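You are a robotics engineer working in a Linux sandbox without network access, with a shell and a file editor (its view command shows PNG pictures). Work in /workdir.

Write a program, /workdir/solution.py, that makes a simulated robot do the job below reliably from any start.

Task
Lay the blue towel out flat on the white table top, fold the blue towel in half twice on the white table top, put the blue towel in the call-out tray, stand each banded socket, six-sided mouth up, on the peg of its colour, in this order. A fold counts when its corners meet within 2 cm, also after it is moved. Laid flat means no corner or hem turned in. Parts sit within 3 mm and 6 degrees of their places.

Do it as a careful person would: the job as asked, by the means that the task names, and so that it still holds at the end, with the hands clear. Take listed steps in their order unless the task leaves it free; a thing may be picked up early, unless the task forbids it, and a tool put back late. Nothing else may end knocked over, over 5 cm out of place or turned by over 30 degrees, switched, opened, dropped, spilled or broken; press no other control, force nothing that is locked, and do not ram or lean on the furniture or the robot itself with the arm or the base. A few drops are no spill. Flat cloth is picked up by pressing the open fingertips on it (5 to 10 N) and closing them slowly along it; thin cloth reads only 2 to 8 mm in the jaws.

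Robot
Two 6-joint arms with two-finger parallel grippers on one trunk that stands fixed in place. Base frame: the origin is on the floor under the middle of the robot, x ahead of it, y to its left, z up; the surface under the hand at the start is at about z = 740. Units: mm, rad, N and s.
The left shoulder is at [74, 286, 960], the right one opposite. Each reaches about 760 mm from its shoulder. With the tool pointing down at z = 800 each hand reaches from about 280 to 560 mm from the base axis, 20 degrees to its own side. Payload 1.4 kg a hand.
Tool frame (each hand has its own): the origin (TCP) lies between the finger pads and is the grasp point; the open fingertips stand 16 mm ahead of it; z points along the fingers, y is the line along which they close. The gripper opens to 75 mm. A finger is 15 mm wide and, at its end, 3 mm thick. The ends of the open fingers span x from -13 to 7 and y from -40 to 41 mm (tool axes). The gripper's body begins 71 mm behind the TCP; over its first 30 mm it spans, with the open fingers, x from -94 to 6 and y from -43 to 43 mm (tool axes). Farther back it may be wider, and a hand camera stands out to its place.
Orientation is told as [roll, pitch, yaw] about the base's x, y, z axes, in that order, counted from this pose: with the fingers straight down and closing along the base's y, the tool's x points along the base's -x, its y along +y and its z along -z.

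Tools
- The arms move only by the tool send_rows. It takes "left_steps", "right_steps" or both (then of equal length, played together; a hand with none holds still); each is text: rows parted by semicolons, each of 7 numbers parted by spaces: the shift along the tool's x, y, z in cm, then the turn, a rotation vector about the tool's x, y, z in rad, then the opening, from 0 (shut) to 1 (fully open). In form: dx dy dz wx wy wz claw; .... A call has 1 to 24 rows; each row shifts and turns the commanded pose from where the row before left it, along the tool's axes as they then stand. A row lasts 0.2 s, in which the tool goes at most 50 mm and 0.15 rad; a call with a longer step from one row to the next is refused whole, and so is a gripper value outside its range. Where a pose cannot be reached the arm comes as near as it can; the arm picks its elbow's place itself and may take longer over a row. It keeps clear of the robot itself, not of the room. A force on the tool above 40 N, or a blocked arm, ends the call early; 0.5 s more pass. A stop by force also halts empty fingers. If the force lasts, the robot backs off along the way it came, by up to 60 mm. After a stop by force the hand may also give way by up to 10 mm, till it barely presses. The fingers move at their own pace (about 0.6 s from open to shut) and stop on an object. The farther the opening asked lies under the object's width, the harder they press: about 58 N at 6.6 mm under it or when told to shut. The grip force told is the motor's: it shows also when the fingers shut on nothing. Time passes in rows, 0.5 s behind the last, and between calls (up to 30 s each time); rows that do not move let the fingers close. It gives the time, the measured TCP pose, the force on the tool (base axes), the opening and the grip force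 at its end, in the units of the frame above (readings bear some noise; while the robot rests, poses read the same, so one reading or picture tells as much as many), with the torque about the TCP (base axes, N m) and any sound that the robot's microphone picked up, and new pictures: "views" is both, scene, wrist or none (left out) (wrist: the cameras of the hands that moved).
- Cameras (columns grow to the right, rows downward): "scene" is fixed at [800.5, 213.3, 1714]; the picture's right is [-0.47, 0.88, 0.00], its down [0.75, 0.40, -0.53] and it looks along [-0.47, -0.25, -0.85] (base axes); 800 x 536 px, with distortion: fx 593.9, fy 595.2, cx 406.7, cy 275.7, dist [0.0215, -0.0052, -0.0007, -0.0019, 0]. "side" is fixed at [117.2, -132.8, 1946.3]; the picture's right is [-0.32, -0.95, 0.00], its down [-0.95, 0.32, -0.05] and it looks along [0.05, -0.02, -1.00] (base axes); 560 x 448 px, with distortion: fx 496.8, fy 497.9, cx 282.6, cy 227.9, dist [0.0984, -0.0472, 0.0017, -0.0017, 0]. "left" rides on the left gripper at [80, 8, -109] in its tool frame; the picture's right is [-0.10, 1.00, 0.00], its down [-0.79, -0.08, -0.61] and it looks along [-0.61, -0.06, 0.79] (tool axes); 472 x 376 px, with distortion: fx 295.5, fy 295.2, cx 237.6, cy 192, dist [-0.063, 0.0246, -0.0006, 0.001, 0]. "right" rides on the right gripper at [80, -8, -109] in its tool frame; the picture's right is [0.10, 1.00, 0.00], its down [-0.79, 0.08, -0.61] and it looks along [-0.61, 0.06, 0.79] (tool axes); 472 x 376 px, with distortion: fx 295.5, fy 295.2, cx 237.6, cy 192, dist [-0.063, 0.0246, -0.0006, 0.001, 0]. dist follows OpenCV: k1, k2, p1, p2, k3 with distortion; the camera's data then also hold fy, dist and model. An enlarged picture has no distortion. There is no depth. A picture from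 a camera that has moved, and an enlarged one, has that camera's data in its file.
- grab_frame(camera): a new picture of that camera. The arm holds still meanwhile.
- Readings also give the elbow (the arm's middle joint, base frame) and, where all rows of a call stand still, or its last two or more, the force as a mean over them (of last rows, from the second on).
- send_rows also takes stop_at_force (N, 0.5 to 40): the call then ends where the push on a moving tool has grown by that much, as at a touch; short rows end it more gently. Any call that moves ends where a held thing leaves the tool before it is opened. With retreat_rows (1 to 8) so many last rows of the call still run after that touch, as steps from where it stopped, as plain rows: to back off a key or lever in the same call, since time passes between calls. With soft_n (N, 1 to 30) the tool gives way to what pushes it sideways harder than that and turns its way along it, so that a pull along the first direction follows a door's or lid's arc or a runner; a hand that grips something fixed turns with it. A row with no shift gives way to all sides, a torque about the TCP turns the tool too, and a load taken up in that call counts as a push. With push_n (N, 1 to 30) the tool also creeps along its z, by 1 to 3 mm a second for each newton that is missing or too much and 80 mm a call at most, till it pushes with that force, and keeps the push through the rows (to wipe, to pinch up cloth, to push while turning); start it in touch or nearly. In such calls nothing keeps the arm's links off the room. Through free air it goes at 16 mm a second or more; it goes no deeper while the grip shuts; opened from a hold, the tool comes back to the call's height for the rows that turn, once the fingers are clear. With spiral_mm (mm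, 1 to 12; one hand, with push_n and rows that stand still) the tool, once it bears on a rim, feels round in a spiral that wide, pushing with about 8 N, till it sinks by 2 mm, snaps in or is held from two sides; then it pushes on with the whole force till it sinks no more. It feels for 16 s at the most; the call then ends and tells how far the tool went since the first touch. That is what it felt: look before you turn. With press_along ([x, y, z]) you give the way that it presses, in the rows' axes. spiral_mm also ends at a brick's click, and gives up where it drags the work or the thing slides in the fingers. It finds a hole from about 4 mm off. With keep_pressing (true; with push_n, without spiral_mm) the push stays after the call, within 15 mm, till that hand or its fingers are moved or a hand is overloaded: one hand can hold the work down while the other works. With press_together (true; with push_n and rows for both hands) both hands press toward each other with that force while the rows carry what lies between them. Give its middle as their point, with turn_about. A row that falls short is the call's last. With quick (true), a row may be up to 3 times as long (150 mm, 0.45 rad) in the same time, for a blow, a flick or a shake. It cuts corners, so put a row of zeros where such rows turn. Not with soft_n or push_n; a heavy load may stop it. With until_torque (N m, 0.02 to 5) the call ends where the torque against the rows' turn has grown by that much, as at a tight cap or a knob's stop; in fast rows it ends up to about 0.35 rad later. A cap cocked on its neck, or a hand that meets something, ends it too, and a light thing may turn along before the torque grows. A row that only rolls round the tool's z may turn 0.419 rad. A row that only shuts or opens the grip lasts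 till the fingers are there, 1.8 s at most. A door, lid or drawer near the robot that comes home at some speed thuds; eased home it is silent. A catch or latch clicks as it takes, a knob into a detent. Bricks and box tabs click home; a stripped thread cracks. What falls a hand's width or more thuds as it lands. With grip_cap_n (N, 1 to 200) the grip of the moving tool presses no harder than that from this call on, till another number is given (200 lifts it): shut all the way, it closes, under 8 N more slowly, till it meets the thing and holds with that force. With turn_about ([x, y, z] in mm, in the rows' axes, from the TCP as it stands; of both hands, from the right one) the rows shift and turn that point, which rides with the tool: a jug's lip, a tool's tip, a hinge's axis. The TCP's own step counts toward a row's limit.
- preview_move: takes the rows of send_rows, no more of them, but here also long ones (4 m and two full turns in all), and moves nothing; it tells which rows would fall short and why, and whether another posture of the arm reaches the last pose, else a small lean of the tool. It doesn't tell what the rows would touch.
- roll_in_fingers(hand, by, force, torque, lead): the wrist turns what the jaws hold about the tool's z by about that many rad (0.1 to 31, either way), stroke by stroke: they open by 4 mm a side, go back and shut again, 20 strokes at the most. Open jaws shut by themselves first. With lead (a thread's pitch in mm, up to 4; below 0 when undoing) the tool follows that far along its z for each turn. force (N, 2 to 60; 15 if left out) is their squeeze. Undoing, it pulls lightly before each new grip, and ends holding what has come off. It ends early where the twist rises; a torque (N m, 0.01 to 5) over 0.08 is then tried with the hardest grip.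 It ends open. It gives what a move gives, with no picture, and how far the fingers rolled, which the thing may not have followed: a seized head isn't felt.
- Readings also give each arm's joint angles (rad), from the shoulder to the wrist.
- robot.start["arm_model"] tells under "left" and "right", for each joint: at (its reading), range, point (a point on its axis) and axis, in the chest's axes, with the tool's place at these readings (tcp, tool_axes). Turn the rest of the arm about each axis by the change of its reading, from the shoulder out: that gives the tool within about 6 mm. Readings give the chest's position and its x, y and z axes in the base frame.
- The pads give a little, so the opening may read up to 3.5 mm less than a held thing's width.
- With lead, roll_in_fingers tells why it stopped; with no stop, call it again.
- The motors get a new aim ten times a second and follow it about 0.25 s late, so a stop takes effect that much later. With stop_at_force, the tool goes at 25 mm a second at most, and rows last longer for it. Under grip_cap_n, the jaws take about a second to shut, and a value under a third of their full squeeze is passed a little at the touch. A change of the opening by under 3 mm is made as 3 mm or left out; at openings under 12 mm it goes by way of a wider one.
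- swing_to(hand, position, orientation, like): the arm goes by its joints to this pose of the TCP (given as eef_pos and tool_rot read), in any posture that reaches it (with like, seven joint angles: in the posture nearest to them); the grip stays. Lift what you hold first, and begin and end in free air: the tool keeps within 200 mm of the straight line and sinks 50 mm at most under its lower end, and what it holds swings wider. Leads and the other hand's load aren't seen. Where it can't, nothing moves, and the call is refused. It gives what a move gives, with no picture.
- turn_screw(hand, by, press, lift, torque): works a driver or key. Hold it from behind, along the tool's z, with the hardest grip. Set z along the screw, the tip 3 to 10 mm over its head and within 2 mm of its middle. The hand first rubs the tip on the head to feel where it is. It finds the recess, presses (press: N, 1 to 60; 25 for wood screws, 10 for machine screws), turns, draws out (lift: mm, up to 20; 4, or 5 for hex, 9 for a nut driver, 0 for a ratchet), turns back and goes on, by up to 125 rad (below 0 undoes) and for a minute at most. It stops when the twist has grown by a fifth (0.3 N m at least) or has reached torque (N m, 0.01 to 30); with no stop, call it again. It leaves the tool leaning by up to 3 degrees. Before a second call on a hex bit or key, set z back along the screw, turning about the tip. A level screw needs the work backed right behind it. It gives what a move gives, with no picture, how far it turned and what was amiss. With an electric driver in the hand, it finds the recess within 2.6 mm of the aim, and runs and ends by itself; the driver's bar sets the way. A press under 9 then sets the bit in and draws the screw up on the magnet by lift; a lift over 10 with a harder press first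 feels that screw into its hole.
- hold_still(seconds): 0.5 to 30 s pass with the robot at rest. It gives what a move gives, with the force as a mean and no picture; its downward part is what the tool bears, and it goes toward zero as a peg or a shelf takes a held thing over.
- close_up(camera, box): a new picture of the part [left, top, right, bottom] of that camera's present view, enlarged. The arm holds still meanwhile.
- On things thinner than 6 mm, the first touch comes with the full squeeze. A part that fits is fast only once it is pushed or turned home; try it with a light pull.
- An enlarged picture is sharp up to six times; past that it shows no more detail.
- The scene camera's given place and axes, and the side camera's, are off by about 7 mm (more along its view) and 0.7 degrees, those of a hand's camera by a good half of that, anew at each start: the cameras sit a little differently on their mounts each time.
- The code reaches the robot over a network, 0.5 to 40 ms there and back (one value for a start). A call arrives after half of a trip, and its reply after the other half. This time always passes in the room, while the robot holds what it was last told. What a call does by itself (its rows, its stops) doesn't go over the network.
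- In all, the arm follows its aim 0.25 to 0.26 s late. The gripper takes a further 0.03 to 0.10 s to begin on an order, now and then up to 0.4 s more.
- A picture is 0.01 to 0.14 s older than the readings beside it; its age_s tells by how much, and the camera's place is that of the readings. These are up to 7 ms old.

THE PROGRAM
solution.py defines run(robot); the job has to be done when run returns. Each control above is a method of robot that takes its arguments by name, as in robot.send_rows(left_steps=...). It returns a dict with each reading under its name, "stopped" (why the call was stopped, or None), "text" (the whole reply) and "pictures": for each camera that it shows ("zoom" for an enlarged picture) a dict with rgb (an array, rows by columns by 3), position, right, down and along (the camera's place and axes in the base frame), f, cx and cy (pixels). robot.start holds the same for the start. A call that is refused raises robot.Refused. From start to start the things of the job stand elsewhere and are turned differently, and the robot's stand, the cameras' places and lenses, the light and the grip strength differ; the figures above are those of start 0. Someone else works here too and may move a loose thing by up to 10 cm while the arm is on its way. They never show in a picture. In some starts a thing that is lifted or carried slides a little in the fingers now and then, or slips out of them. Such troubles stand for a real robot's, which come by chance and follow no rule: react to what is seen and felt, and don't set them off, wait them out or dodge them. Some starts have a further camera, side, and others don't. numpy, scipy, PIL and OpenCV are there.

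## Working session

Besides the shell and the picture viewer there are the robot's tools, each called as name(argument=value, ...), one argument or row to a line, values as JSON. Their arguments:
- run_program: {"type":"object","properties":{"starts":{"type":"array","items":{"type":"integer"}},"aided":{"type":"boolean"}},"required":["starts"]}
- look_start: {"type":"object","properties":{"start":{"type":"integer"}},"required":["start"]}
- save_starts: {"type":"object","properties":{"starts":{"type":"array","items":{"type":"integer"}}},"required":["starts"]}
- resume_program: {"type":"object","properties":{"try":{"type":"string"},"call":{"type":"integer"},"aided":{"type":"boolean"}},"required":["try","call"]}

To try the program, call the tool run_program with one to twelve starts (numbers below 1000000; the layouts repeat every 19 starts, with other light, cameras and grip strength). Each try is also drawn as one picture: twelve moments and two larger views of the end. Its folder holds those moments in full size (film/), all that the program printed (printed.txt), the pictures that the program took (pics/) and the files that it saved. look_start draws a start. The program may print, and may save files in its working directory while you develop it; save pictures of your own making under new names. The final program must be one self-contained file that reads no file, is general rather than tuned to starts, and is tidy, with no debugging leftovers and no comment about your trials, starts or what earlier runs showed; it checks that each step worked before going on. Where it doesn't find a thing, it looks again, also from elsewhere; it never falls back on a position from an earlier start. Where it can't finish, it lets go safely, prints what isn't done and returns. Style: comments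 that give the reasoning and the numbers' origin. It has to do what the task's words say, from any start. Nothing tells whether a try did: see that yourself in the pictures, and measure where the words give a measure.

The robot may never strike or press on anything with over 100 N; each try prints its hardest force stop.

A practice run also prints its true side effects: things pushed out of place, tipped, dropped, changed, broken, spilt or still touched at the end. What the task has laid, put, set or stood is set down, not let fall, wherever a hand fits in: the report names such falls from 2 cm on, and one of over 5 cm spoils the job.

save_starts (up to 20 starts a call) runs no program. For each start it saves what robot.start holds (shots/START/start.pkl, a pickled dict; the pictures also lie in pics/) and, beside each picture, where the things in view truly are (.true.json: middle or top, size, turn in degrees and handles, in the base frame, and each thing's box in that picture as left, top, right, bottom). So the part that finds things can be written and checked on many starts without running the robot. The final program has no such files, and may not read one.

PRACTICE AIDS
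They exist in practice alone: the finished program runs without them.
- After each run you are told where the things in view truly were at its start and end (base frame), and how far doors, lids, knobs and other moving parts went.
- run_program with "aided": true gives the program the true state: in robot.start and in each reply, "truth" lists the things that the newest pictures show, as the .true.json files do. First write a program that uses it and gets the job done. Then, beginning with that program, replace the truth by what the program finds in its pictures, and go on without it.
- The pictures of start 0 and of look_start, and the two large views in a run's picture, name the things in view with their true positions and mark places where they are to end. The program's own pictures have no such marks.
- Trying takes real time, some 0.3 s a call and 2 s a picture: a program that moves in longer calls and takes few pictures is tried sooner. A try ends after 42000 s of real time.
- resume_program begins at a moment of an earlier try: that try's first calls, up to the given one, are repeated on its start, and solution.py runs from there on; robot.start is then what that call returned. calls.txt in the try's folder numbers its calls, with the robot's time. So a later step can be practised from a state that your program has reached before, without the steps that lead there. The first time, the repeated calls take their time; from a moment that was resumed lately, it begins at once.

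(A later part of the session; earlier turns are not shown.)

run_program(
  starts=[83,89,41,43,48,50,57,66,54,56,52,47],
  aided=true,
)

```text
start 83: the program ran to its end; ended at 763 s after 415 calls; force stops 0; side effects: none; picture: runs/152_start83/film.png
truly, at the start (base frame, mm): blue towel middle [397.0, -260.0, 768.0], its own corners [[517.0, -193.0, 741.0], [432.0, -250.0, 741.0], [251.0, -316.0, 741.0], [350.0, -186.0, 741.0]], 20% lying open; white table top top [304.0, -474.0, 740.0], turned 45.0 degrees; call-out tray top [678.0, -70.0, 744.0], turned -135.0 degrees; red banded socket middle [430.0, 8.0, 755.0], turned -157.0 degrees; blue banded socket middle [424.0, -40.0, 755.0], turned -175.0 degrees; green banded socket middle [297.0, -60.0, 755.0], turned 97.0 degrees; yellow banded socket middle [515.0, 65.0, 755.0], turned 95.0 degrees; purple banded socket middle [566.0, 163.0, 755.0], turned -68.0 degrees; orange banded socket middle [576.0, 218.0, 755.0], turned 37.0 degrees; white banded socket middle [487.0, 116.0, 755.0], turned -174.0 degrees; black banded socket middle [262.0, -85.0, 755.0], turned -33.0 degrees; pink banded socket middle [656.0, 210.0, 755.0], turned -67.0 degrees
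truly, at the end (base frame, mm): blue towel middle [683.0, -78.0, 748.0], its own corners [[656.0, -203.0, 745.0], [669.0, -201.0, 749.0], [668.0, -196.0, 745.0], [675.0, -192.0, 746.0]], 26% lying open; white table top top [304.0, -474.0, 740.0], turned 45.0 degrees; call-out tray top [678.0, -70.0, 744.0], turned -135.0 degrees; red banded socket middle [430.0, 8.0, 755.0], turned -157.0 degrees; blue banded socket middle [424.0, -40.0, 755.0], turned -175.0 degrees; green banded socket middle [297.0, -60.0, 755.0], turned 97.0 degrees; yellow banded socket middle [515.0, 65.0, 755.0], turned 95.0 degrees; purple banded socket middle [566.0, 163.0, 755.0], turned -68.0 degrees; orange banded socket middle [576.0, 218.0, 755.0], turned 37.0 degrees; white banded socket middle [487.0, 116.0, 755.0], turned -174.0 degrees; black banded socket middle [262.0, -85.0, 755.0], turned -33.0 degrees; pink banded socket middle [656.0, 210.0, 755.0], turned -67.0 degrees; folded orange t-shirt middle [-190.0, -785.0, 769.0], turned -134.0 degrees; folded orange t-shirt middle [-174.0, -793.0, 749.0], turned -136.0 degrees
RES end t762 wall 2702

start 89: the program ran to its end; ended at 1270 s after 640 calls; force stops 0; side effects: none; picture: runs/152_start89/film.png
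truly, at the start (base frame, mm): blue towel middle [362.0, -282.0, 760.0], its own corners [[497.0, -248.0, 755.0], [409.0, -260.0, 741.0], [243.0, -347.0, 742.0], [333.0, -198.0, 741.0]], 23% lying open; white table top top [304.0, -474.0, 740.0], turned 45.0 degrees; call-out tray top [678.0, -70.0, 744.0], turned -135.0 degrees; red banded socket middle [608.0, 201.0, 755.0], turned 121.0 degrees; blue banded socket middle [469.0, 46.0, 755.0], turned -42.0 degrees; green banded socket middle [338.0, -8.0, 755.0], turned -171.0 degrees; yellow banded socket middle [526.0, 123.0, 755.0], turned -68.0 degrees; purple banded socket middle [464.0, 126.0, 755.0], turned -116.0 degrees; orange banded socket middle [631.0, 239.0, 755.0], turned 50.0 degrees; white banded socket middle [596.0, 149.0, 755.0], turned -78.0 degrees; black banded socket middle [512.0, 65.0, 755.0], turned -125.0 degrees; pink banded socket middle [541.0, 192.0, 755.0], turned 120.0 degrees; call-out tray middle [654.0, -46.0, 754.0], turned -135.0 degrees
truly, at the end (base frame, mm): blue towel middle [413.0, -417.0, 746.0], its own corners [[315.0, -188.0, 741.0], [429.0, -239.0, 753.0], [442.0, -640.0, 742.0], [288.0, -615.0, 747.0]], 67% lying open; white table top top [304.0, -474.0, 740.0], turned 45.0 degrees; call-out tray top [678.0, -70.0, 744.0], turned -135.0 degrees; red banded socket middle [608.0, 201.0, 755.0], turned 121.0 degrees; blue banded socket middle [469.0, 46.0, 755.0], turned -42.0 degrees; green banded socket middle [338.0, -8.0, 755.0], turned -171.0 degrees; yellow banded socket middle [526.0, 123.0, 755.0], turned -68.0 degrees; purple banded socket middle [464.0, 126.0, 755.0], turned -116.0 degrees; orange banded socket middle [631.0, 239.0, 755.0], turned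 50.0 degrees; white banded socket middle [596.0, 149.0, 755.0], turned -78.0 degrees; black banded socket middle [512.0, 65.0, 755.0], turned -125.0 degrees; pink banded socket middle [541.0, 192.0, 755.0], turned 120.0 degrees; folded orange t-shirt middle [-190.0, -785.0, 769.0], turned -134.0 degrees; folded orange t-shirt middle [-174.0, -793.0, 749.0], turned -136.0 degrees
RES end t1270 wall 4186

start 41: the program ran to its end; ended at 1377 s after 680 calls; force stops 0; side effects: none; picture: runs/152_start41/film.png
truly, at the start (base frame, mm): blue towel middle [349.0, -270.0, 767.0], its own corners [[464.0, -217.0, 744.0], [346.0, -264.0, 741.0], [215.0, -301.0, 746.0], [365.0, -208.0, 744.0]], 19% lying open; white table top top [304.0, -474.0, 740.0], turned 45.0 degrees; call-out tray top [678.0, -70.0, 744.0], turned -135.0 degrees; red banded socket middle [345.0, 3.0, 755.0], turned -80.0 degrees; blue banded socket middle [443.0, -1.0, 755.0], turned 161.0 degrees; green banded socket middle [470.0, 32.0, 755.0], turned 156.0 degrees; yellow banded socket middle [523.0, 68.0, 755.0], turned 75.0 degrees; purple banded socket middle [385.0, 51.0, 755.0], turned 124.0 degrees; orange banded socket middle [580.0, 205.0, 755.0], turned -145.0 degrees; white banded socket middle [621.0, 240.0, 755.0], turned -111.0 degrees; black banded socket middle [549.0, 114.0, 755.0], turned -153.0 degrees; pink banded socket middle [533.0, 174.0, 755.0], turned -161.0 degrees
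truly, at the end (base frame, mm): blue towel middle [388.0, -418.0, 748.0], its own corners [[422.0, -250.0, 742.0], [423.0, -275.0, 743.0], [407.0, -650.0, 757.0], [236.0, -582.0, 742.0]], 52% lying open; white table top top [304.0, -474.0, 740.0], turned 45.0 degrees; call-out tray top [678.0, -70.0, 744.0], turned -135.0 degrees; red banded socket middle [345.0, 3.0, 755.0], turned -80.0 degrees; blue banded socket middle [443.0, -1.0, 755.0], turned 161.0 degrees; green banded socket middle [470.0, 32.0, 755.0], turned 156.0 degrees; yellow banded socket middle [523.0, 68.0, 755.0], turned 75.0 degrees; purple banded socket middle [385.0, 51.0, 755.0], turned 124.0 degrees; orange banded socket middle [580.0, 205.0, 755.0], turned -145.0 degrees; white banded socket middle [621.0, 240.0, 755.0], turned -111.0 degrees; black banded socket middle [549.0, 114.0, 755.0], turned -153.0 degrees; pink banded socket middle [533.0, 174.0, 755.0], turned -161.0 degrees; folded orange t-shirt middle [-190.0, -785.0, 769.0], turned -134.0 degrees; folded orange t-shirt middle [-174.0, -793.0, 749.0], turned -136.0 degrees
RES end t1377 wall 4054

start 43: the program ran to its end; ended at 799 s after 422 calls; force stops 0; side effects: none; picture: runs/152_start43/film.png
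truly, at the start (base frame, mm): blue towel middle [336.0, -342.0, 767.0], its own corners [[467.0, -307.0, 747.0], [353.0, -331.0, 741.0], [210.0, -359.0, 741.0], [279.0, -274.0, 741.0]], 17% lying open; white table top top [304.0, -544.0, 740.0], turned 45.0 degrees; call-out tray top [678.0, -141.0, 744.0], turned -135.0 degrees; red banded socket middle [553.0, 62.0, 755.0], turned -154.0 degrees; blue banded socket middle [471.0, -11.0, 755.0], turned -113.0 degrees; green banded socket middle [590.0, 155.0, 755.0], turned 116.0 degrees; yellow banded socket middle [518.0, 34.0, 755.0], turned -24.0 degrees; purple banded socket middle [450.0, 35.0, 755.0], turned 6.0 degrees; orange banded socket middle [547.0, 113.0, 755.0], turned 176.0 degrees; white banded socket middle [410.0, -40.0, 755.0], turned 108.0 degrees; black banded socket middle [384.0, -80.0, 755.0], turned -65.0 degrees; pink banded socket middle [602.0, 74.0, 755.0], turned -143.0 degrees
truly, at the end (base frame, mm): blue towel middle [685.0, -137.0, 748.0], its own corners [[647.0, -258.0, 750.0], [645.0, -254.0, 748.0], [664.0, -257.0, 747.0], [664.0, -259.0, 745.0]], 27% lying open; white table top top [304.0, -544.0, 740.0], turned 45.0 degrees; call-out tray top [678.0, -141.0, 744.0], turned -135.0 degrees; red banded socket middle [553.0, 62.0, 755.0], turned -154.0 degrees; blue banded socket middle [471.0, -11.0, 755.0], turned -113.0 degrees; green banded socket middle [590.0, 155.0, 755.0], turned 116.0 degrees; yellow banded socket middle [518.0, 34.0, 755.0], turned -24.0 degrees; purple banded socket middle [450.0, 35.0, 755.0], turned 6.0 degrees; orange banded socket middle [547.0, 113.0, 755.0], turned 176.0 degrees; white banded socket middle [410.0, -40.0, 755.0], turned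 108.0 degrees; black banded socket middle [384.0, -80.0, 755.0], turned -65.0 degrees; pink banded socket middle [602.0, 74.0, 755.0], turned -143.0 degrees; folded orange t-shirt middle [-190.0, -855.0, 769.0], turned -134.0 degrees; folded orange t-shirt middle [-174.0, -864.0, 749.0], turned -136.0 degrees
RES end t797 wall 2745

start 48: the program ran to its end; ended at 674 s after 372 calls; force stops 0; side effects: none; picture: runs/152_start48/film.png
truly, at the start (base frame, mm): blue towel middle [350.0, -297.0, 763.0], its own corners [[487.0, -258.0, 741.0], [370.0, -281.0, 741.0], [206.0, -329.0, 741.0], [296.0, -232.0, 741.0]], 19% lying open; white table top top [304.0, -474.0, 740.0], turned 45.0 degrees; call-out tray top [678.0, -70.0, 744.0], turned -135.0 degrees; red banded socket middle [410.0, -4.0, 755.0], turned -98.0 degrees; blue banded socket middle [365.0, -23.0, 755.0], turned -93.0 degrees; green banded socket middle [517.0, 54.0, 755.0], turned -172.0 degrees; yellow banded socket middle [438.0, 93.0, 755.0], turned 110.0 degrees; purple banded socket middle [545.0, 158.0, 755.0], turned 43.0 degrees; orange banded socket middle [607.0, 224.0, 755.0], turned -133.0 degrees; white banded socket middle [325.0, -64.0, 755.0], turned -97.0 degrees; black banded socket middle [715.0, 189.0, 755.0], turned -86.0 degrees; pink banded socket middle [628.0, 180.0, 755.0], turned -93.0 degrees
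truly, at the end (base frame, mm): blue towel middle [683.0, -68.0, 748.0], its own corners [[670.0, -187.0, 747.0], [668.0, -187.0, 745.0], [659.0, -194.0, 748.0], [659.0, -192.0, 747.0]], 27% lying open; white table top top [304.0, -474.0, 740.0], turned 45.0 degrees; call-out tray top [678.0, -70.0, 744.0], turned -135.0 degrees; red banded socket middle [410.0, -4.0, 755.0], turned -98.0 degrees; blue banded socket middle [365.0, -23.0, 755.0], turned -93.0 degrees; green banded socket middle [517.0, 54.0, 755.0], turned -172.0 degrees; yellow banded socket middle [438.0, 93.0, 755.0], turned 110.0 degrees; purple banded socket middle [545.0, 158.0, 755.0], turned 43.0 degrees; orange banded socket middle [607.0, 224.0, 755.0], turned -133.0 degrees; white banded socket middle [325.0, -64.0, 755.0], turned -97.0 degrees; black banded socket middle [715.0, 189.0, 755.0], turned -86.0 degrees; pink banded socket middle [628.0, 180.0, 755.0], turned -93.0 degrees; folded orange t-shirt middle [-190.0, -785.0, 769.0], turned -134.0 degrees; folded orange t-shirt middle [-174.0, -793.0, 749.0], turned -136.0 degrees
RES end t673 wall 2321

start 50: the program ran to its end; ended at 462 s after 227 calls; force stops 0; side effects: none; picture: runs/152_start50/film.png
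truly, at the start (base frame, mm): blue towel middle [446.0, -1.0, 765.0], its own corners [[441.0, 145.0, 741.0], [458.0, 29.0, 741.0], [435.0, -140.0, 743.0], [379.0, 11.0, 741.0]], 20% lying open; white table top top [500.0, -170.0, 740.0], turned 90.0 degrees; call-out tray top [479.0, 380.0, 744.0], turned -90.0 degrees; red banded socket middle [198.0, 245.0, 755.0], turned -116.0 degrees; blue banded socket middle [268.0, 368.0, 755.0], turned 98.0 degrees; green banded socket middle [259.0, 501.0, 755.0], turned -94.0 degrees; yellow banded socket middle [227.0, 342.0, 755.0], turned -7.0 degrees; purple banded socket middle [256.0, 294.0, 755.0], turned -161.0 degrees; orange banded socket middle [275.0, 412.0, 755.0], turned 100.0 degrees; white banded socket middle [226.0, 136.0, 755.0], turned -1.0 degrees; black banded socket middle [210.0, 528.0, 755.0], turned 87.0 degrees; pink banded socket middle [220.0, 445.0, 755.0], turned -68.0 degrees; call-out tray middle [445.0, 380.0, 754.0], turned -90.0 degrees
truly, at the end (base frame, mm): blue towel middle [469.0, 359.0, 747.0], its own corners [[530.0, 248.0, 752.0], [528.0, 251.0, 750.0], [530.0, 254.0, 747.0], [529.0, 251.0, 745.0]], 26% lying open; white table top top [500.0, -170.0, 740.0], turned 90.0 degrees; call-out tray top [479.0, 380.0, 744.0], turned -90.0 degrees; red banded socket middle [198.0, 245.0, 755.0], turned -116.0 degrees; blue banded socket middle [268.0, 368.0, 755.0], turned 98.0 degrees; green banded socket middle [259.0, 501.0, 755.0], turned -94.0 degrees; yellow banded socket middle [227.0, 342.0, 755.0], turned -7.0 degrees; purple banded socket middle [256.0, 294.0, 755.0], turned -161.0 degrees; orange banded socket middle [275.0, 412.0, 755.0], turned 100.0 degrees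; white banded socket middle [226.0, 136.0, 755.0], turned -1.0 degrees; black banded socket middle [210.0, 528.0, 755.0], turned 87.0 degrees; pink banded socket middle [220.0, 445.0, 755.0], turned -68.0 degrees; guide plate middle [276.0, 725.0, 748.0], turned -90.0 degrees
RES end t461 wall 1602

start 57: the program ran to its end; ended at 1284 s after 700 calls; force stops 0; side effects: none; picture: runs/152_start57/film.png
truly, at the start (base frame, mm): blue towel middle [450.0, -269.0, 765.0], its own corners [[493.0, -145.0, 741.0], [457.0, -258.0, 741.0], [417.0, -411.0, 742.0], [390.0, -253.0, 741.0]], 21% lying open; white table top top [500.0, -470.0, 740.0], turned 90.0 degrees; call-out tray top [479.0, 80.0, 744.0], turned -90.0 degrees; red banded socket middle [203.0, -159.0, 755.0], turned -57.0 degrees; blue banded socket middle [264.0, 17.0, 755.0], turned 99.0 degrees; green banded socket middle [253.0, -31.0, 755.0], turned -4.0 degrees; yellow banded socket middle [247.0, -96.0, 755.0], turned -84.0 degrees; purple banded socket middle [213.0, 262.0, 755.0], turned 42.0 degrees; orange banded socket middle [261.0, 158.0, 755.0], turned -83.0 degrees; white banded socket middle [242.0, 61.0, 755.0], turned -63.0 degrees; black banded socket middle [262.0, 109.0, 755.0], turned 71.0 degrees; pink banded socket middle [190.0, 132.0, 755.0], turned -86.0 degrees; call-out tray middle [445.0, 80.0, 754.0], turned -90.0 degrees
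truly, at the end (base frame, mm): blue towel middle [373.0, -330.0, 743.0], its own corners [[542.0, -524.0, 748.0], [252.0, -557.0, 741.0], [262.0, -129.0, 741.0], [479.0, -111.0, 741.0]], 90% lying open; white table top top [500.0, -470.0, 740.0], turned 90.0 degrees; call-out tray top [479.0, 80.0, 744.0], turned -90.0 degrees; red banded socket middle [211.0, -53.0, 755.0], turned -43.0 degrees; blue banded socket middle [264.0, 17.0, 755.0], turned 99.0 degrees; green banded socket middle [253.0, -31.0, 755.0], turned -4.0 degrees; yellow banded socket middle [213.0, -9.0, 755.0], turned -103.0 degrees; purple banded socket middle [213.0, 262.0, 755.0], turned 42.0 degrees; orange banded socket middle [261.0, 158.0, 755.0], turned -83.0 degrees; white banded socket middle [242.0, 61.0, 755.0], turned -63.0 degrees; black banded socket middle [262.0, 109.0, 755.0], turned 71.0 degrees; pink banded socket middle [190.0, 132.0, 755.0], turned -86.0 degrees; spring retainer middle [225.0, 627.0, 744.0], turned -90.0 degrees; rocker arm middle [254.0, 555.0, 745.0], turned -90.0 degrees; rocker arm middle [254.0, 503.0, 745.0], turned -90.0 degrees; cover nut middle [290.0, 638.0, 745.0], turned -90.0 degrees
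RES end t1284 wall 3753

start 66: the program ran to its end; ended at 1360 s after 786 calls; force stops 0; side effects: none; picture: runs/152_start66/film.png
truly, at the start (base frame, mm): blue towel middle [375.0, -292.0, 770.0], its own corners [[497.0, -221.0, 746.0], [415.0, -276.0, 741.0], [281.0, -332.0, 741.0], [333.0, -221.0, 741.0]], 18% lying open; white table top top [304.0, -474.0, 740.0], turned 45.0 degrees; call-out tray top [678.0, -70.0, 744.0], turned -135.0 degrees; red banded socket middle [432.0, 4.0, 755.0], turned 54.0 degrees; blue banded socket middle [461.0, 91.0, 755.0], turned 104.0 degrees; green banded socket middle [539.0, 146.0, 755.0], turned 156.0 degrees; yellow banded socket middle [312.0, -94.0, 755.0], turned 121.0 degrees; purple banded socket middle [425.0, 56.0, 755.0], turned -127.0 degrees; orange banded socket middle [572.0, 200.0, 755.0], turned -135.0 degrees; white banded socket middle [496.0, 60.0, 755.0], turned -154.0 degrees; black banded socket middle [359.0, -9.0, 755.0], turned 46.0 degrees; pink banded socket middle [478.0, 146.0, 755.0], turned -133.0 degrees
truly, at the end (base frame, mm): blue towel middle [695.0, -54.0, 748.0], its own corners [[661.0, -176.0, 750.0], [660.0, -176.0, 748.0], [660.0, -173.0, 746.0], [659.0, -168.0, 745.0]], 26% lying open; white table top top [304.0, -474.0, 740.0], turned 45.0 degrees; call-out tray top [678.0, -70.0, 744.0], turned -135.0 degrees; red banded socket middle [432.0, 4.0, 755.0], turned 54.0 degrees; blue banded socket middle [461.0, 91.0, 755.0], turned 104.0 degrees; green banded socket middle [539.0, 146.0, 755.0], turned 156.0 degrees; yellow banded socket middle [312.0, -94.0, 755.0], turned 121.0 degrees; purple banded socket middle [425.0,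 56.0, 755.0], turned -127.0 degrees; orange banded socket middle [572.0, 200.0, 755.0], turned -135.0 degrees; white banded socket middle [496.0, 60.0, 755.0], turned -154.0 degrees; black banded socket middle [359.0, -9.0, 755.0], turned 46.0 degrees; pink banded socket middle [478.0, 146.0, 755.0], turned -133.0 degrees; folded orange t-shirt middle [-190.0, -785.0, 769.0], turned -134.0 degrees; folded orange t-shirt middle [-174.0, -793.0, 749.0], turned -136.0 degrees
RES end t1358 wall 3893

start 54: the program ran to its end; ended at 1274 s after 656 calls; force stops 0; side effects: none; picture: runs/152_start54/film.png
truly, at the start (base frame, mm): blue towel middle [371.0, -236.0, 763.0], its own corners [[439.0, -109.0, 742.0], [396.0, -199.0, 741.0], [322.0, -364.0, 741.0], [271.0, -204.0, 741.0]], 21% lying open; white table top top [500.0, -470.0, 740.0], turned 90.0 degrees; call-out tray top [479.0, 80.0, 744.0], turned -90.0 degrees; red banded socket middle [372.0, -124.0, 755.0], turned 99.0 degrees; blue banded socket middle [275.0, -54.0, 755.0], turned 153.0 degrees; green banded socket middle [198.0, 134.0, 755.0], turned -51.0 degrees; yellow banded socket middle [234.0, 84.0, 755.0], turned 157.0 degrees; purple banded socket middle [194.0, 37.0, 755.0], turned -97.0 degrees; orange banded socket middle [192.0, 187.0, 755.0], turned -102.0 degrees; white banded socket middle [213.0, -64.0, 755.0], turned 73.0 degrees; black banded socket middle [197.0, 243.0, 755.0], turned -12.0 degrees; pink banded socket middle [276.0, 186.0, 755.0], turned -179.0 degrees; call-out tray middle [445.0, 80.0, 754.0], turned -90.0 degrees
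truly, at the end (base frame, mm): blue towel middle [350.0, -360.0, 743.0], its own corners [[242.0, -122.0, 741.0], [534.0, -178.0, 741.0], [436.0, -601.0, 745.0], [216.0, -529.0, 741.0]], 92% lying open; white table top top [500.0, -470.0, 740.0], turned 90.0 degrees; call-out tray top [479.0, 80.0, 744.0], turned -90.0 degrees; red banded socket middle [256.0, -6.0, 755.0], turned 144.0 degrees; blue banded socket middle [275.0, -54.0, 755.0], turned 153.0 degrees; green banded socket middle [198.0, 134.0, 755.0], turned -51.0 degrees; yellow banded socket middle [234.0, 84.0, 755.0], turned 157.0 degrees; purple banded socket middle [194.0, 37.0, 755.0], turned -97.0 degrees; orange banded socket middle [192.0, 187.0, 755.0], turned -102.0 degrees; white banded socket middle [213.0, -64.0, 755.0], turned 73.0 degrees; black banded socket middle [197.0, 243.0, 755.0], turned -12.0 degrees; pink banded socket middle [276.0, 186.0, 755.0], turned -179.0 degrees
RES end t1274 wall 3913

start 56: the program ran to its end; ended at 1281 s after 685 calls; force stops 0; side effects: none; picture: runs/152_start56/film.png
truly, at the start (base frame, mm): blue towel middle [402.0, 44.0, 766.0], its own corners [[470.0, 172.0, 748.0], [417.0, 75.0, 742.0], [349.0, -57.0, 741.0], [312.0, 34.0, 742.0]], 17% lying open; white table top top [500.0, -170.0, 740.0], turned 90.0 degrees; call-out tray top [479.0, 380.0, 744.0], turned -90.0 degrees; red banded socket middle [213.0, 310.0, 755.0], turned -66.0 degrees; blue banded socket middle [194.0, 202.0, 755.0], turned 137.0 degrees; green banded socket middle [208.0, 358.0, 755.0], turned 32.0 degrees; yellow banded socket middle [263.0, 506.0, 755.0], turned -116.0 degrees; purple banded socket middle [242.0, 582.0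, 755.0], turned 47.0 degrees; orange banded socket middle [277.0, 432.0, 755.0], turned -107.0 degrees; white banded socket middle [254.0, 385.0, 755.0], turned -157.0 degrees; black banded socket middle [270.0, 276.0, 755.0], turned -53.0 degrees; pink banded socket middle [215.0, 156.0, 755.0], turned 176.0 degrees; call-out tray middle [445.0, 380.0, 754.0], turned -90.0 degrees; guide plate middle [276.0, 725.0, 748.0], turned -90.0 degrees; rocker arm middle [254.0, 803.0, 745.0], turned -90.0 degrees
truly, at the end (base frame, mm): blue towel middle [384.0, -182.0, 742.0], its own corners [[450.0, 55.0, 741.0], [199.0, 1.0, 749.0], [287.0, -425.0, 741.0], [533.0, -369.0, 741.0]], 93% lying open; white table top top [500.0, -170.0, 740.0], turned 90.0 degrees; call-out tray top [479.0, 379.0, 744.0], turned -90.0 degrees; red banded socket middle [213.0, 310.0, 755.0], turned -66.0 degrees; blue banded socket middle [194.0, 202.0, 755.0], turned 137.0 degrees; green banded socket middle [208.0, 358.0, 755.0], turned 32.0 degrees; yellow banded socket middle [263.0, 506.0, 755.0], turned -116.0 degrees; purple banded socket middle [242.0, 582.0, 755.0], turned 47.0 degrees; orange banded socket middle [277.0, 432.0, 755.0], turned -107.0 degrees; white banded socket middle [254.0, 385.0, 755.0], turned -157.0 degrees; black banded socket middle [270.0, 276.0, 755.0], turned -53.0 degrees; pink banded socket middle [215.0, 156.0, 755.0], turned 176.0 degrees
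RES end t1281 wall 4563

start 52: the program ran to its end; ended at 1277 s after 677 calls; force stops 0; side effects: none; picture: runs/152_start52/film.png
truly, at the start (base frame, mm): blue towel middle [379.0, 70.0, 763.0], its own corners [[417.0, 207.0, 741.0], [406.0, 109.0, 741.0], [339.0, -52.0, 744.0], [296.0, 69.0, 741.0]], 22% lying open; white table top top [500.0, -170.0, 740.0], turned 90.0 degrees; call-out tray top [479.0, 380.0, 744.0], turned -90.0 degrees; red banded socket middle [282.0, 381.0, 755.0], turned -83.0 degrees; blue banded socket middle [236.0, 185.0, 755.0], turned 115.0 degrees; green banded socket middle [286.0, 451.0, 755.0], turned 117.0 degrees; yellow banded socket middle [260.0, 523.0, 755.0], turned -179.0 degrees; purple banded socket middle [221.0, 355.0, 755.0], turned 144.0 degrees; orange banded socket middle [205.0, 489.0, 755.0], turned 65.0 degrees; white banded socket middle [279.0, 252.0, 755.0], turned 84.0 degrees; black banded socket middle [271.0, 333.0, 755.0], turned -120.0 degrees; pink banded socket middle [202.0, 409.0, 755.0], turned -42.0 degrees; call-out tray middle [445.0, 380.0, 754.0], turned -90.0 degrees; guide plate middle [276.0, 725.0, 748.0], turned -90.0 degrees
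truly, at the end (base frame, mm): blue towel middle [408.0, -197.0, 745.0], its own corners [[288.0, 21.0, 741.0], [443.0, 8.0, 743.0], [437.0, -414.0, 743.0], [317.0, -386.0, 741.0]], 67% lying open; white table top top [500.0, -170.0, 740.0], turned 90.0 degrees; call-out tray top [479.0, 380.0, 744.0], turned -90.0 degrees; red banded socket middle [282.0, 381.0, 755.0], turned -83.0 degrees; blue banded socket middle [236.0, 185.0, 755.0], turned 115.0 degrees; green banded socket middle [286.0, 451.0, 755.0], turned 117.0 degrees; yellow banded socket middle [260.0, 523.0, 755.0], turned -179.0 degrees; purple banded socket middle [221.0, 355.0, 755.0], turned 144.0 degrees; orange banded socket middle [205.0, 489.0, 755.0], turned 65.0 degrees; white banded socket middle [279.0, 252.0, 755.0], turned 84.0 degrees; black banded socket middle [271.0, 333.0, 755.0], turned -120.0 degrees; pink banded socket middle [202.0, 409.0, 755.0], turned -42.0 degrees; guide plate middle [276.0, 725.0, 748.0], turned -90.0 degrees
RES end t1277 wall 3733

start 47: the program ran to its end; ended at 1369 s after 706 calls; force stops 0; side effects: none; picture: runs/152_start47/film.png
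truly, at the start (base frame, mm): blue towel middle [375.0, -292.0, 770.0], its own corners [[497.0, -221.0, 746.0], [415.0, -276.0, 741.0], [281.0, -332.0, 741.0], [333.0, -221.0, 741.0]], 18% lying open; white table top top [304.0, -474.0, 740.0], turned 45.0 degrees; call-out tray top [678.0, -70.0, 744.0], turned -135.0 degrees; red banded socket middle [432.0, 4.0, 755.0], turned 54.0 degrees; blue banded socket middle [461.0, 91.0, 755.0], turned 104.0 degrees; green banded socket middle [539.0, 146.0, 755.0], turned 156.0 degrees; yellow banded socket middle [312.0, -94.0, 755.0], turned 121.0 degrees; purple banded socket middle [425.0, 56.0, 755.0], turned -127.0 degrees; orange banded socket middle [572.0, 200.0, 755.0], turned -135.0 degrees; white banded socket middle [496.0, 60.0, 755.0], turned -154.0 degrees; black banded socket middle [359.0, -9.0, 755.0], turned 46.0 degrees; pink banded socket middle [478.0, 146.0, 755.0], turned -133.0 degrees
truly, at the end (base frame, mm): blue towel middle [346.0, -398.0, 747.0], its own corners [[262.0, -158.0, 742.0], [244.0, -308.0, 746.0], [484.0, -612.0, 763.0], [292.0, -495.0, 741.0]], 44% lying open; white table top top [304.0, -474.0, 740.0], turned 45.0 degrees; call-out tray top [678.0, -70.0, 744.0], turned -135.0 degrees; red banded socket middle [432.0, 4.0, 755.0], turned 54.0 degrees; blue banded socket middle [461.0, 91.0, 755.0], turned 104.0 degrees; green banded socket middle [539.0, 146.0, 755.0], turned 156.0 degrees; yellow banded socket middle [312.0, -94.0, 755.0], turned 121.0 degrees; purple banded socket middle [425.0, 56.0, 755.0], turned -127.0 degrees; orange banded socket middle [572.0, 200.0, 755.0], turned -135.0 degrees; white banded socket middle [496.0, 60.0, 755.0], turned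 -154.0 degrees; black banded socket middle [359.0, -9.0, 755.0], turned 46.0 degrees; pink banded socket middle [478.0, 146.0, 755.0], turned -133.0 degrees; folded orange t-shirt middle [-190.0, -785.0, 769.0], turned -134.0 degrees; folded orange t-shirt middle [-174.0, -793.0, 749.0], turned -136.0 degrees
NO SIDE
RES end t1369 wall 3566
```

```bash
cd /workdir/dev && python3 lay4.py 152 2>&1 | head -150
```

```text
41: -20 Ao39 Ao64 i100(gF -1,1,-3,0 2,2,3,16) p100(gF -1,1,-3,0 3,2,3,16) o69 i88(BT 14,3,-1,51 11,0,1,2) w87(BT 16,3,-3,46 13,1,2,3) w87(BT 20,3,-2,42 10,1,1,3) w91(BT 17,1,0,36 12,1,2,4) w91(BT 17,0,-2,34 12,1,1,4) w91(BT 17,0,0,35 13,2,1,4) w91(BT 17,0,-2,33 13,1,2,4) o62 i87(gF 16,8,4,58 4,6,1,16) o49 i100(BT -2,4,5,3 14,4,3,3) o67 i100(gF 3,-1,-1,3 1,1,4,18) p100(gF 2,0,-2,1 1,1,3,17) o69 o74
43: -16 AoX32 Ao67 i98(gF 13,3,4,1 3,1,4,4) w100(gF 2,5,8,1 2,0,4,4) S0 S0 S0 -100(gT 2,5,8,1 2,1,4,4) o74 i94(BT 8,6,-2,5 5,4,1,3) o70 i96(gF 0,0,-2,30 4,3,4,4) w101(gF -3,0,-1,0 2,3,4,4) S1 S2 S3
47: -18 AoX67 AoX42 Ao60 i95(gT 1,3,-9,22 3,2,4,4) w100(gF 8,1,-8,4 1,1,3,4) S0 S0 S0 -100(gT 8,1,-8,5 1,1,3,3) o68 i99(BF -9,4,-10,2 2,2,4,1) S1 S2 -28 AoX33
48: -19 AoX34 Ao70 i96(BT 0,5,2,1 2,5,6,2) o69 i88(gF 1,35,-3,39 2,8,4,3) w99(gF 15,2,-1,4 1,1,4,3) w100(gF 1,4,-1,1 0,1,4,2) S1 S2 S3
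50: -18 Ao64 i99(gF -1,9,2,0 1,4,4,2) S1 S2 S3
52: -21 Ao60 i96(BF -1,27,4,0 2,4,4,0) w99(BT -1,3,5,3 1,3,2,1) o61 i88(gF -4,53,0,24 3,2,7,5) w92(gF 8,38,-2,19 1,6,5,4) w93(gF 10,22,-2,19 1,4,5,4) w93(gF 2,20,-3,22 1,2,4,4) w88(gF 3,23,-4,45 2,1,5,5) w88(gF 6,25,-2,43 2,1,5,6) w89(gF 0,25,0,40 1,1,5,5) w92(gF 0,24,2,25 1,2,5,4) w90(gF 4,25,-4,42 1,1,5,6) o56 i88(BF 5,40,1,14 4,3,1,4) w89(BF 29,36,3,2 2,8,6,4) w90(BF 13,34,0,4 2,4,2,4) w90(BF 14,38,0,4 2,3,2,5) w90(BF 13,37,1,4 2,3,2,5) o59 i99(gF -4,8,5,0 1,18,1,2) p100(gF -3,2,3,2 0,26,2,2) o64 Ao65 i99(BT -4,7,5,-1 14,4,5,2)
54: -20 Ao56 i56 o46 Ao59 o61 i98(BF -3,23,-1,-3 1,2,5,2) w100(BF 4,4,-1,-2 1,1,4,2) S1 -50 Ao66 i79 o66 i100(gF 1,2,-3,6 2,20,2,2) p100(gF -1,-1,-3,6 1,25,1,1) o69 i98(BT -2,20,-2,-2 2,4,17,2) w100(BT 4,2,-1,-2 2,1,19,1) o69 i91(gF 19,51,-4,4 0,6,3,2)
56: -16 AoX36 AoX31 AoX30 AoX42 Ao42 Ao53 o39 AoX37 Ao65 i93(BT -3,25,5,21 3,2,3,1) w92(BF -4,19,3,24 3,2,1,2)
57: -20 Ao29 Ao31 Ao56 i101(gF -3,0,0,0 1,1,3,16) p101(gF -3,0,-2,0 1,1,3,16) o75 i93(BF 7,44,0,3 9,4,1,3) w96(BT 7,16,0,3 10,3,1,3) w99(BT 9,1,-1,2 10,2,1,3) o69 i97(gF -1,1,1,22 3,1,2,17) w99(gF 5,1,1,3 2,2,2,17) p99(gF 5,1,1,3 1,1,2,17) o68 i91(BF 0,5,-1,38 4,2,2,3) w90(BF 2,8,0,38 3,3,2,5) w94(BT 7,0,1,38 7,2,2,8) w96(BF 8,0,0,26 3,1,3,9) w96(BF 7,-1,2,19 3,1,2,9) w96(BF 1,0,1,20 1,1,3,13) w96(BF 4,0,3,20 2,1,2,11) o65
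66: -17 AoX37 Ao67 i95(BT 1,5,1,7 6,3,7,4) o69 i91(gF 5,47,0,4 0,2,5,4) w98(gF 15,14,0,3 0,1,5,3) w100(gF 14,0,-1,3 0,0,5,3) w98(gF 15,3,-1,4 1,5,2,4) w100(gF 0,0,-2,1 1,3,2,3) S0 S0 S0 -100(gT 0,0,-1,2 1,2,2,3) o62 i92(BF -3,27,-2,20 2,2,2,1) w91(BF 0,22,-3,22 3,2,2,1) w90(BT 2,22,-4,23 5,2,2,1) w93(BF 1,22,-3,18 1,5,0,2) w90(BF 4,37,-3,20 2,0,3,1) o59 i91(gF 15,58,-1,3 2,5,5,2) w91(gF 9,55,-2,3 2,1,5,2) w93(gF 29,48,-2,2 2,1,4,2) w93(gF 27,45,-1,2 1,0,5,2) w96(gF 14,13,-2,2 1,5,4,2) w96(gF 18,0,-2,2 2,6,5,3) w101(gF 10,0,-1,1 1,1,3,3) S0 S0 S0 -101(gT 10,-1,-1,1 1,1,4,2) o55 i85 o57 i101(gF -2,2,1,1 1,6,1,5) S1 S2 S3
83: -18 AoX37 AoX37 AoX28 Ao62 i99(BF 0,4,2,3 0,2,7,6) S1 S2 S3
89: -22 AoX49 Ao56 oX55 Ao55 Ao62 o63 i100(gF -4,0,2,0 1,5,1,21) p101(gF -4,0,1,-1 1,5,1,19) o68 i100(BT -1,0,-1,2 18,2,3,5) o59 o68 Ao62 i99(BT -2,2,4,5 15,3,6,2)
```

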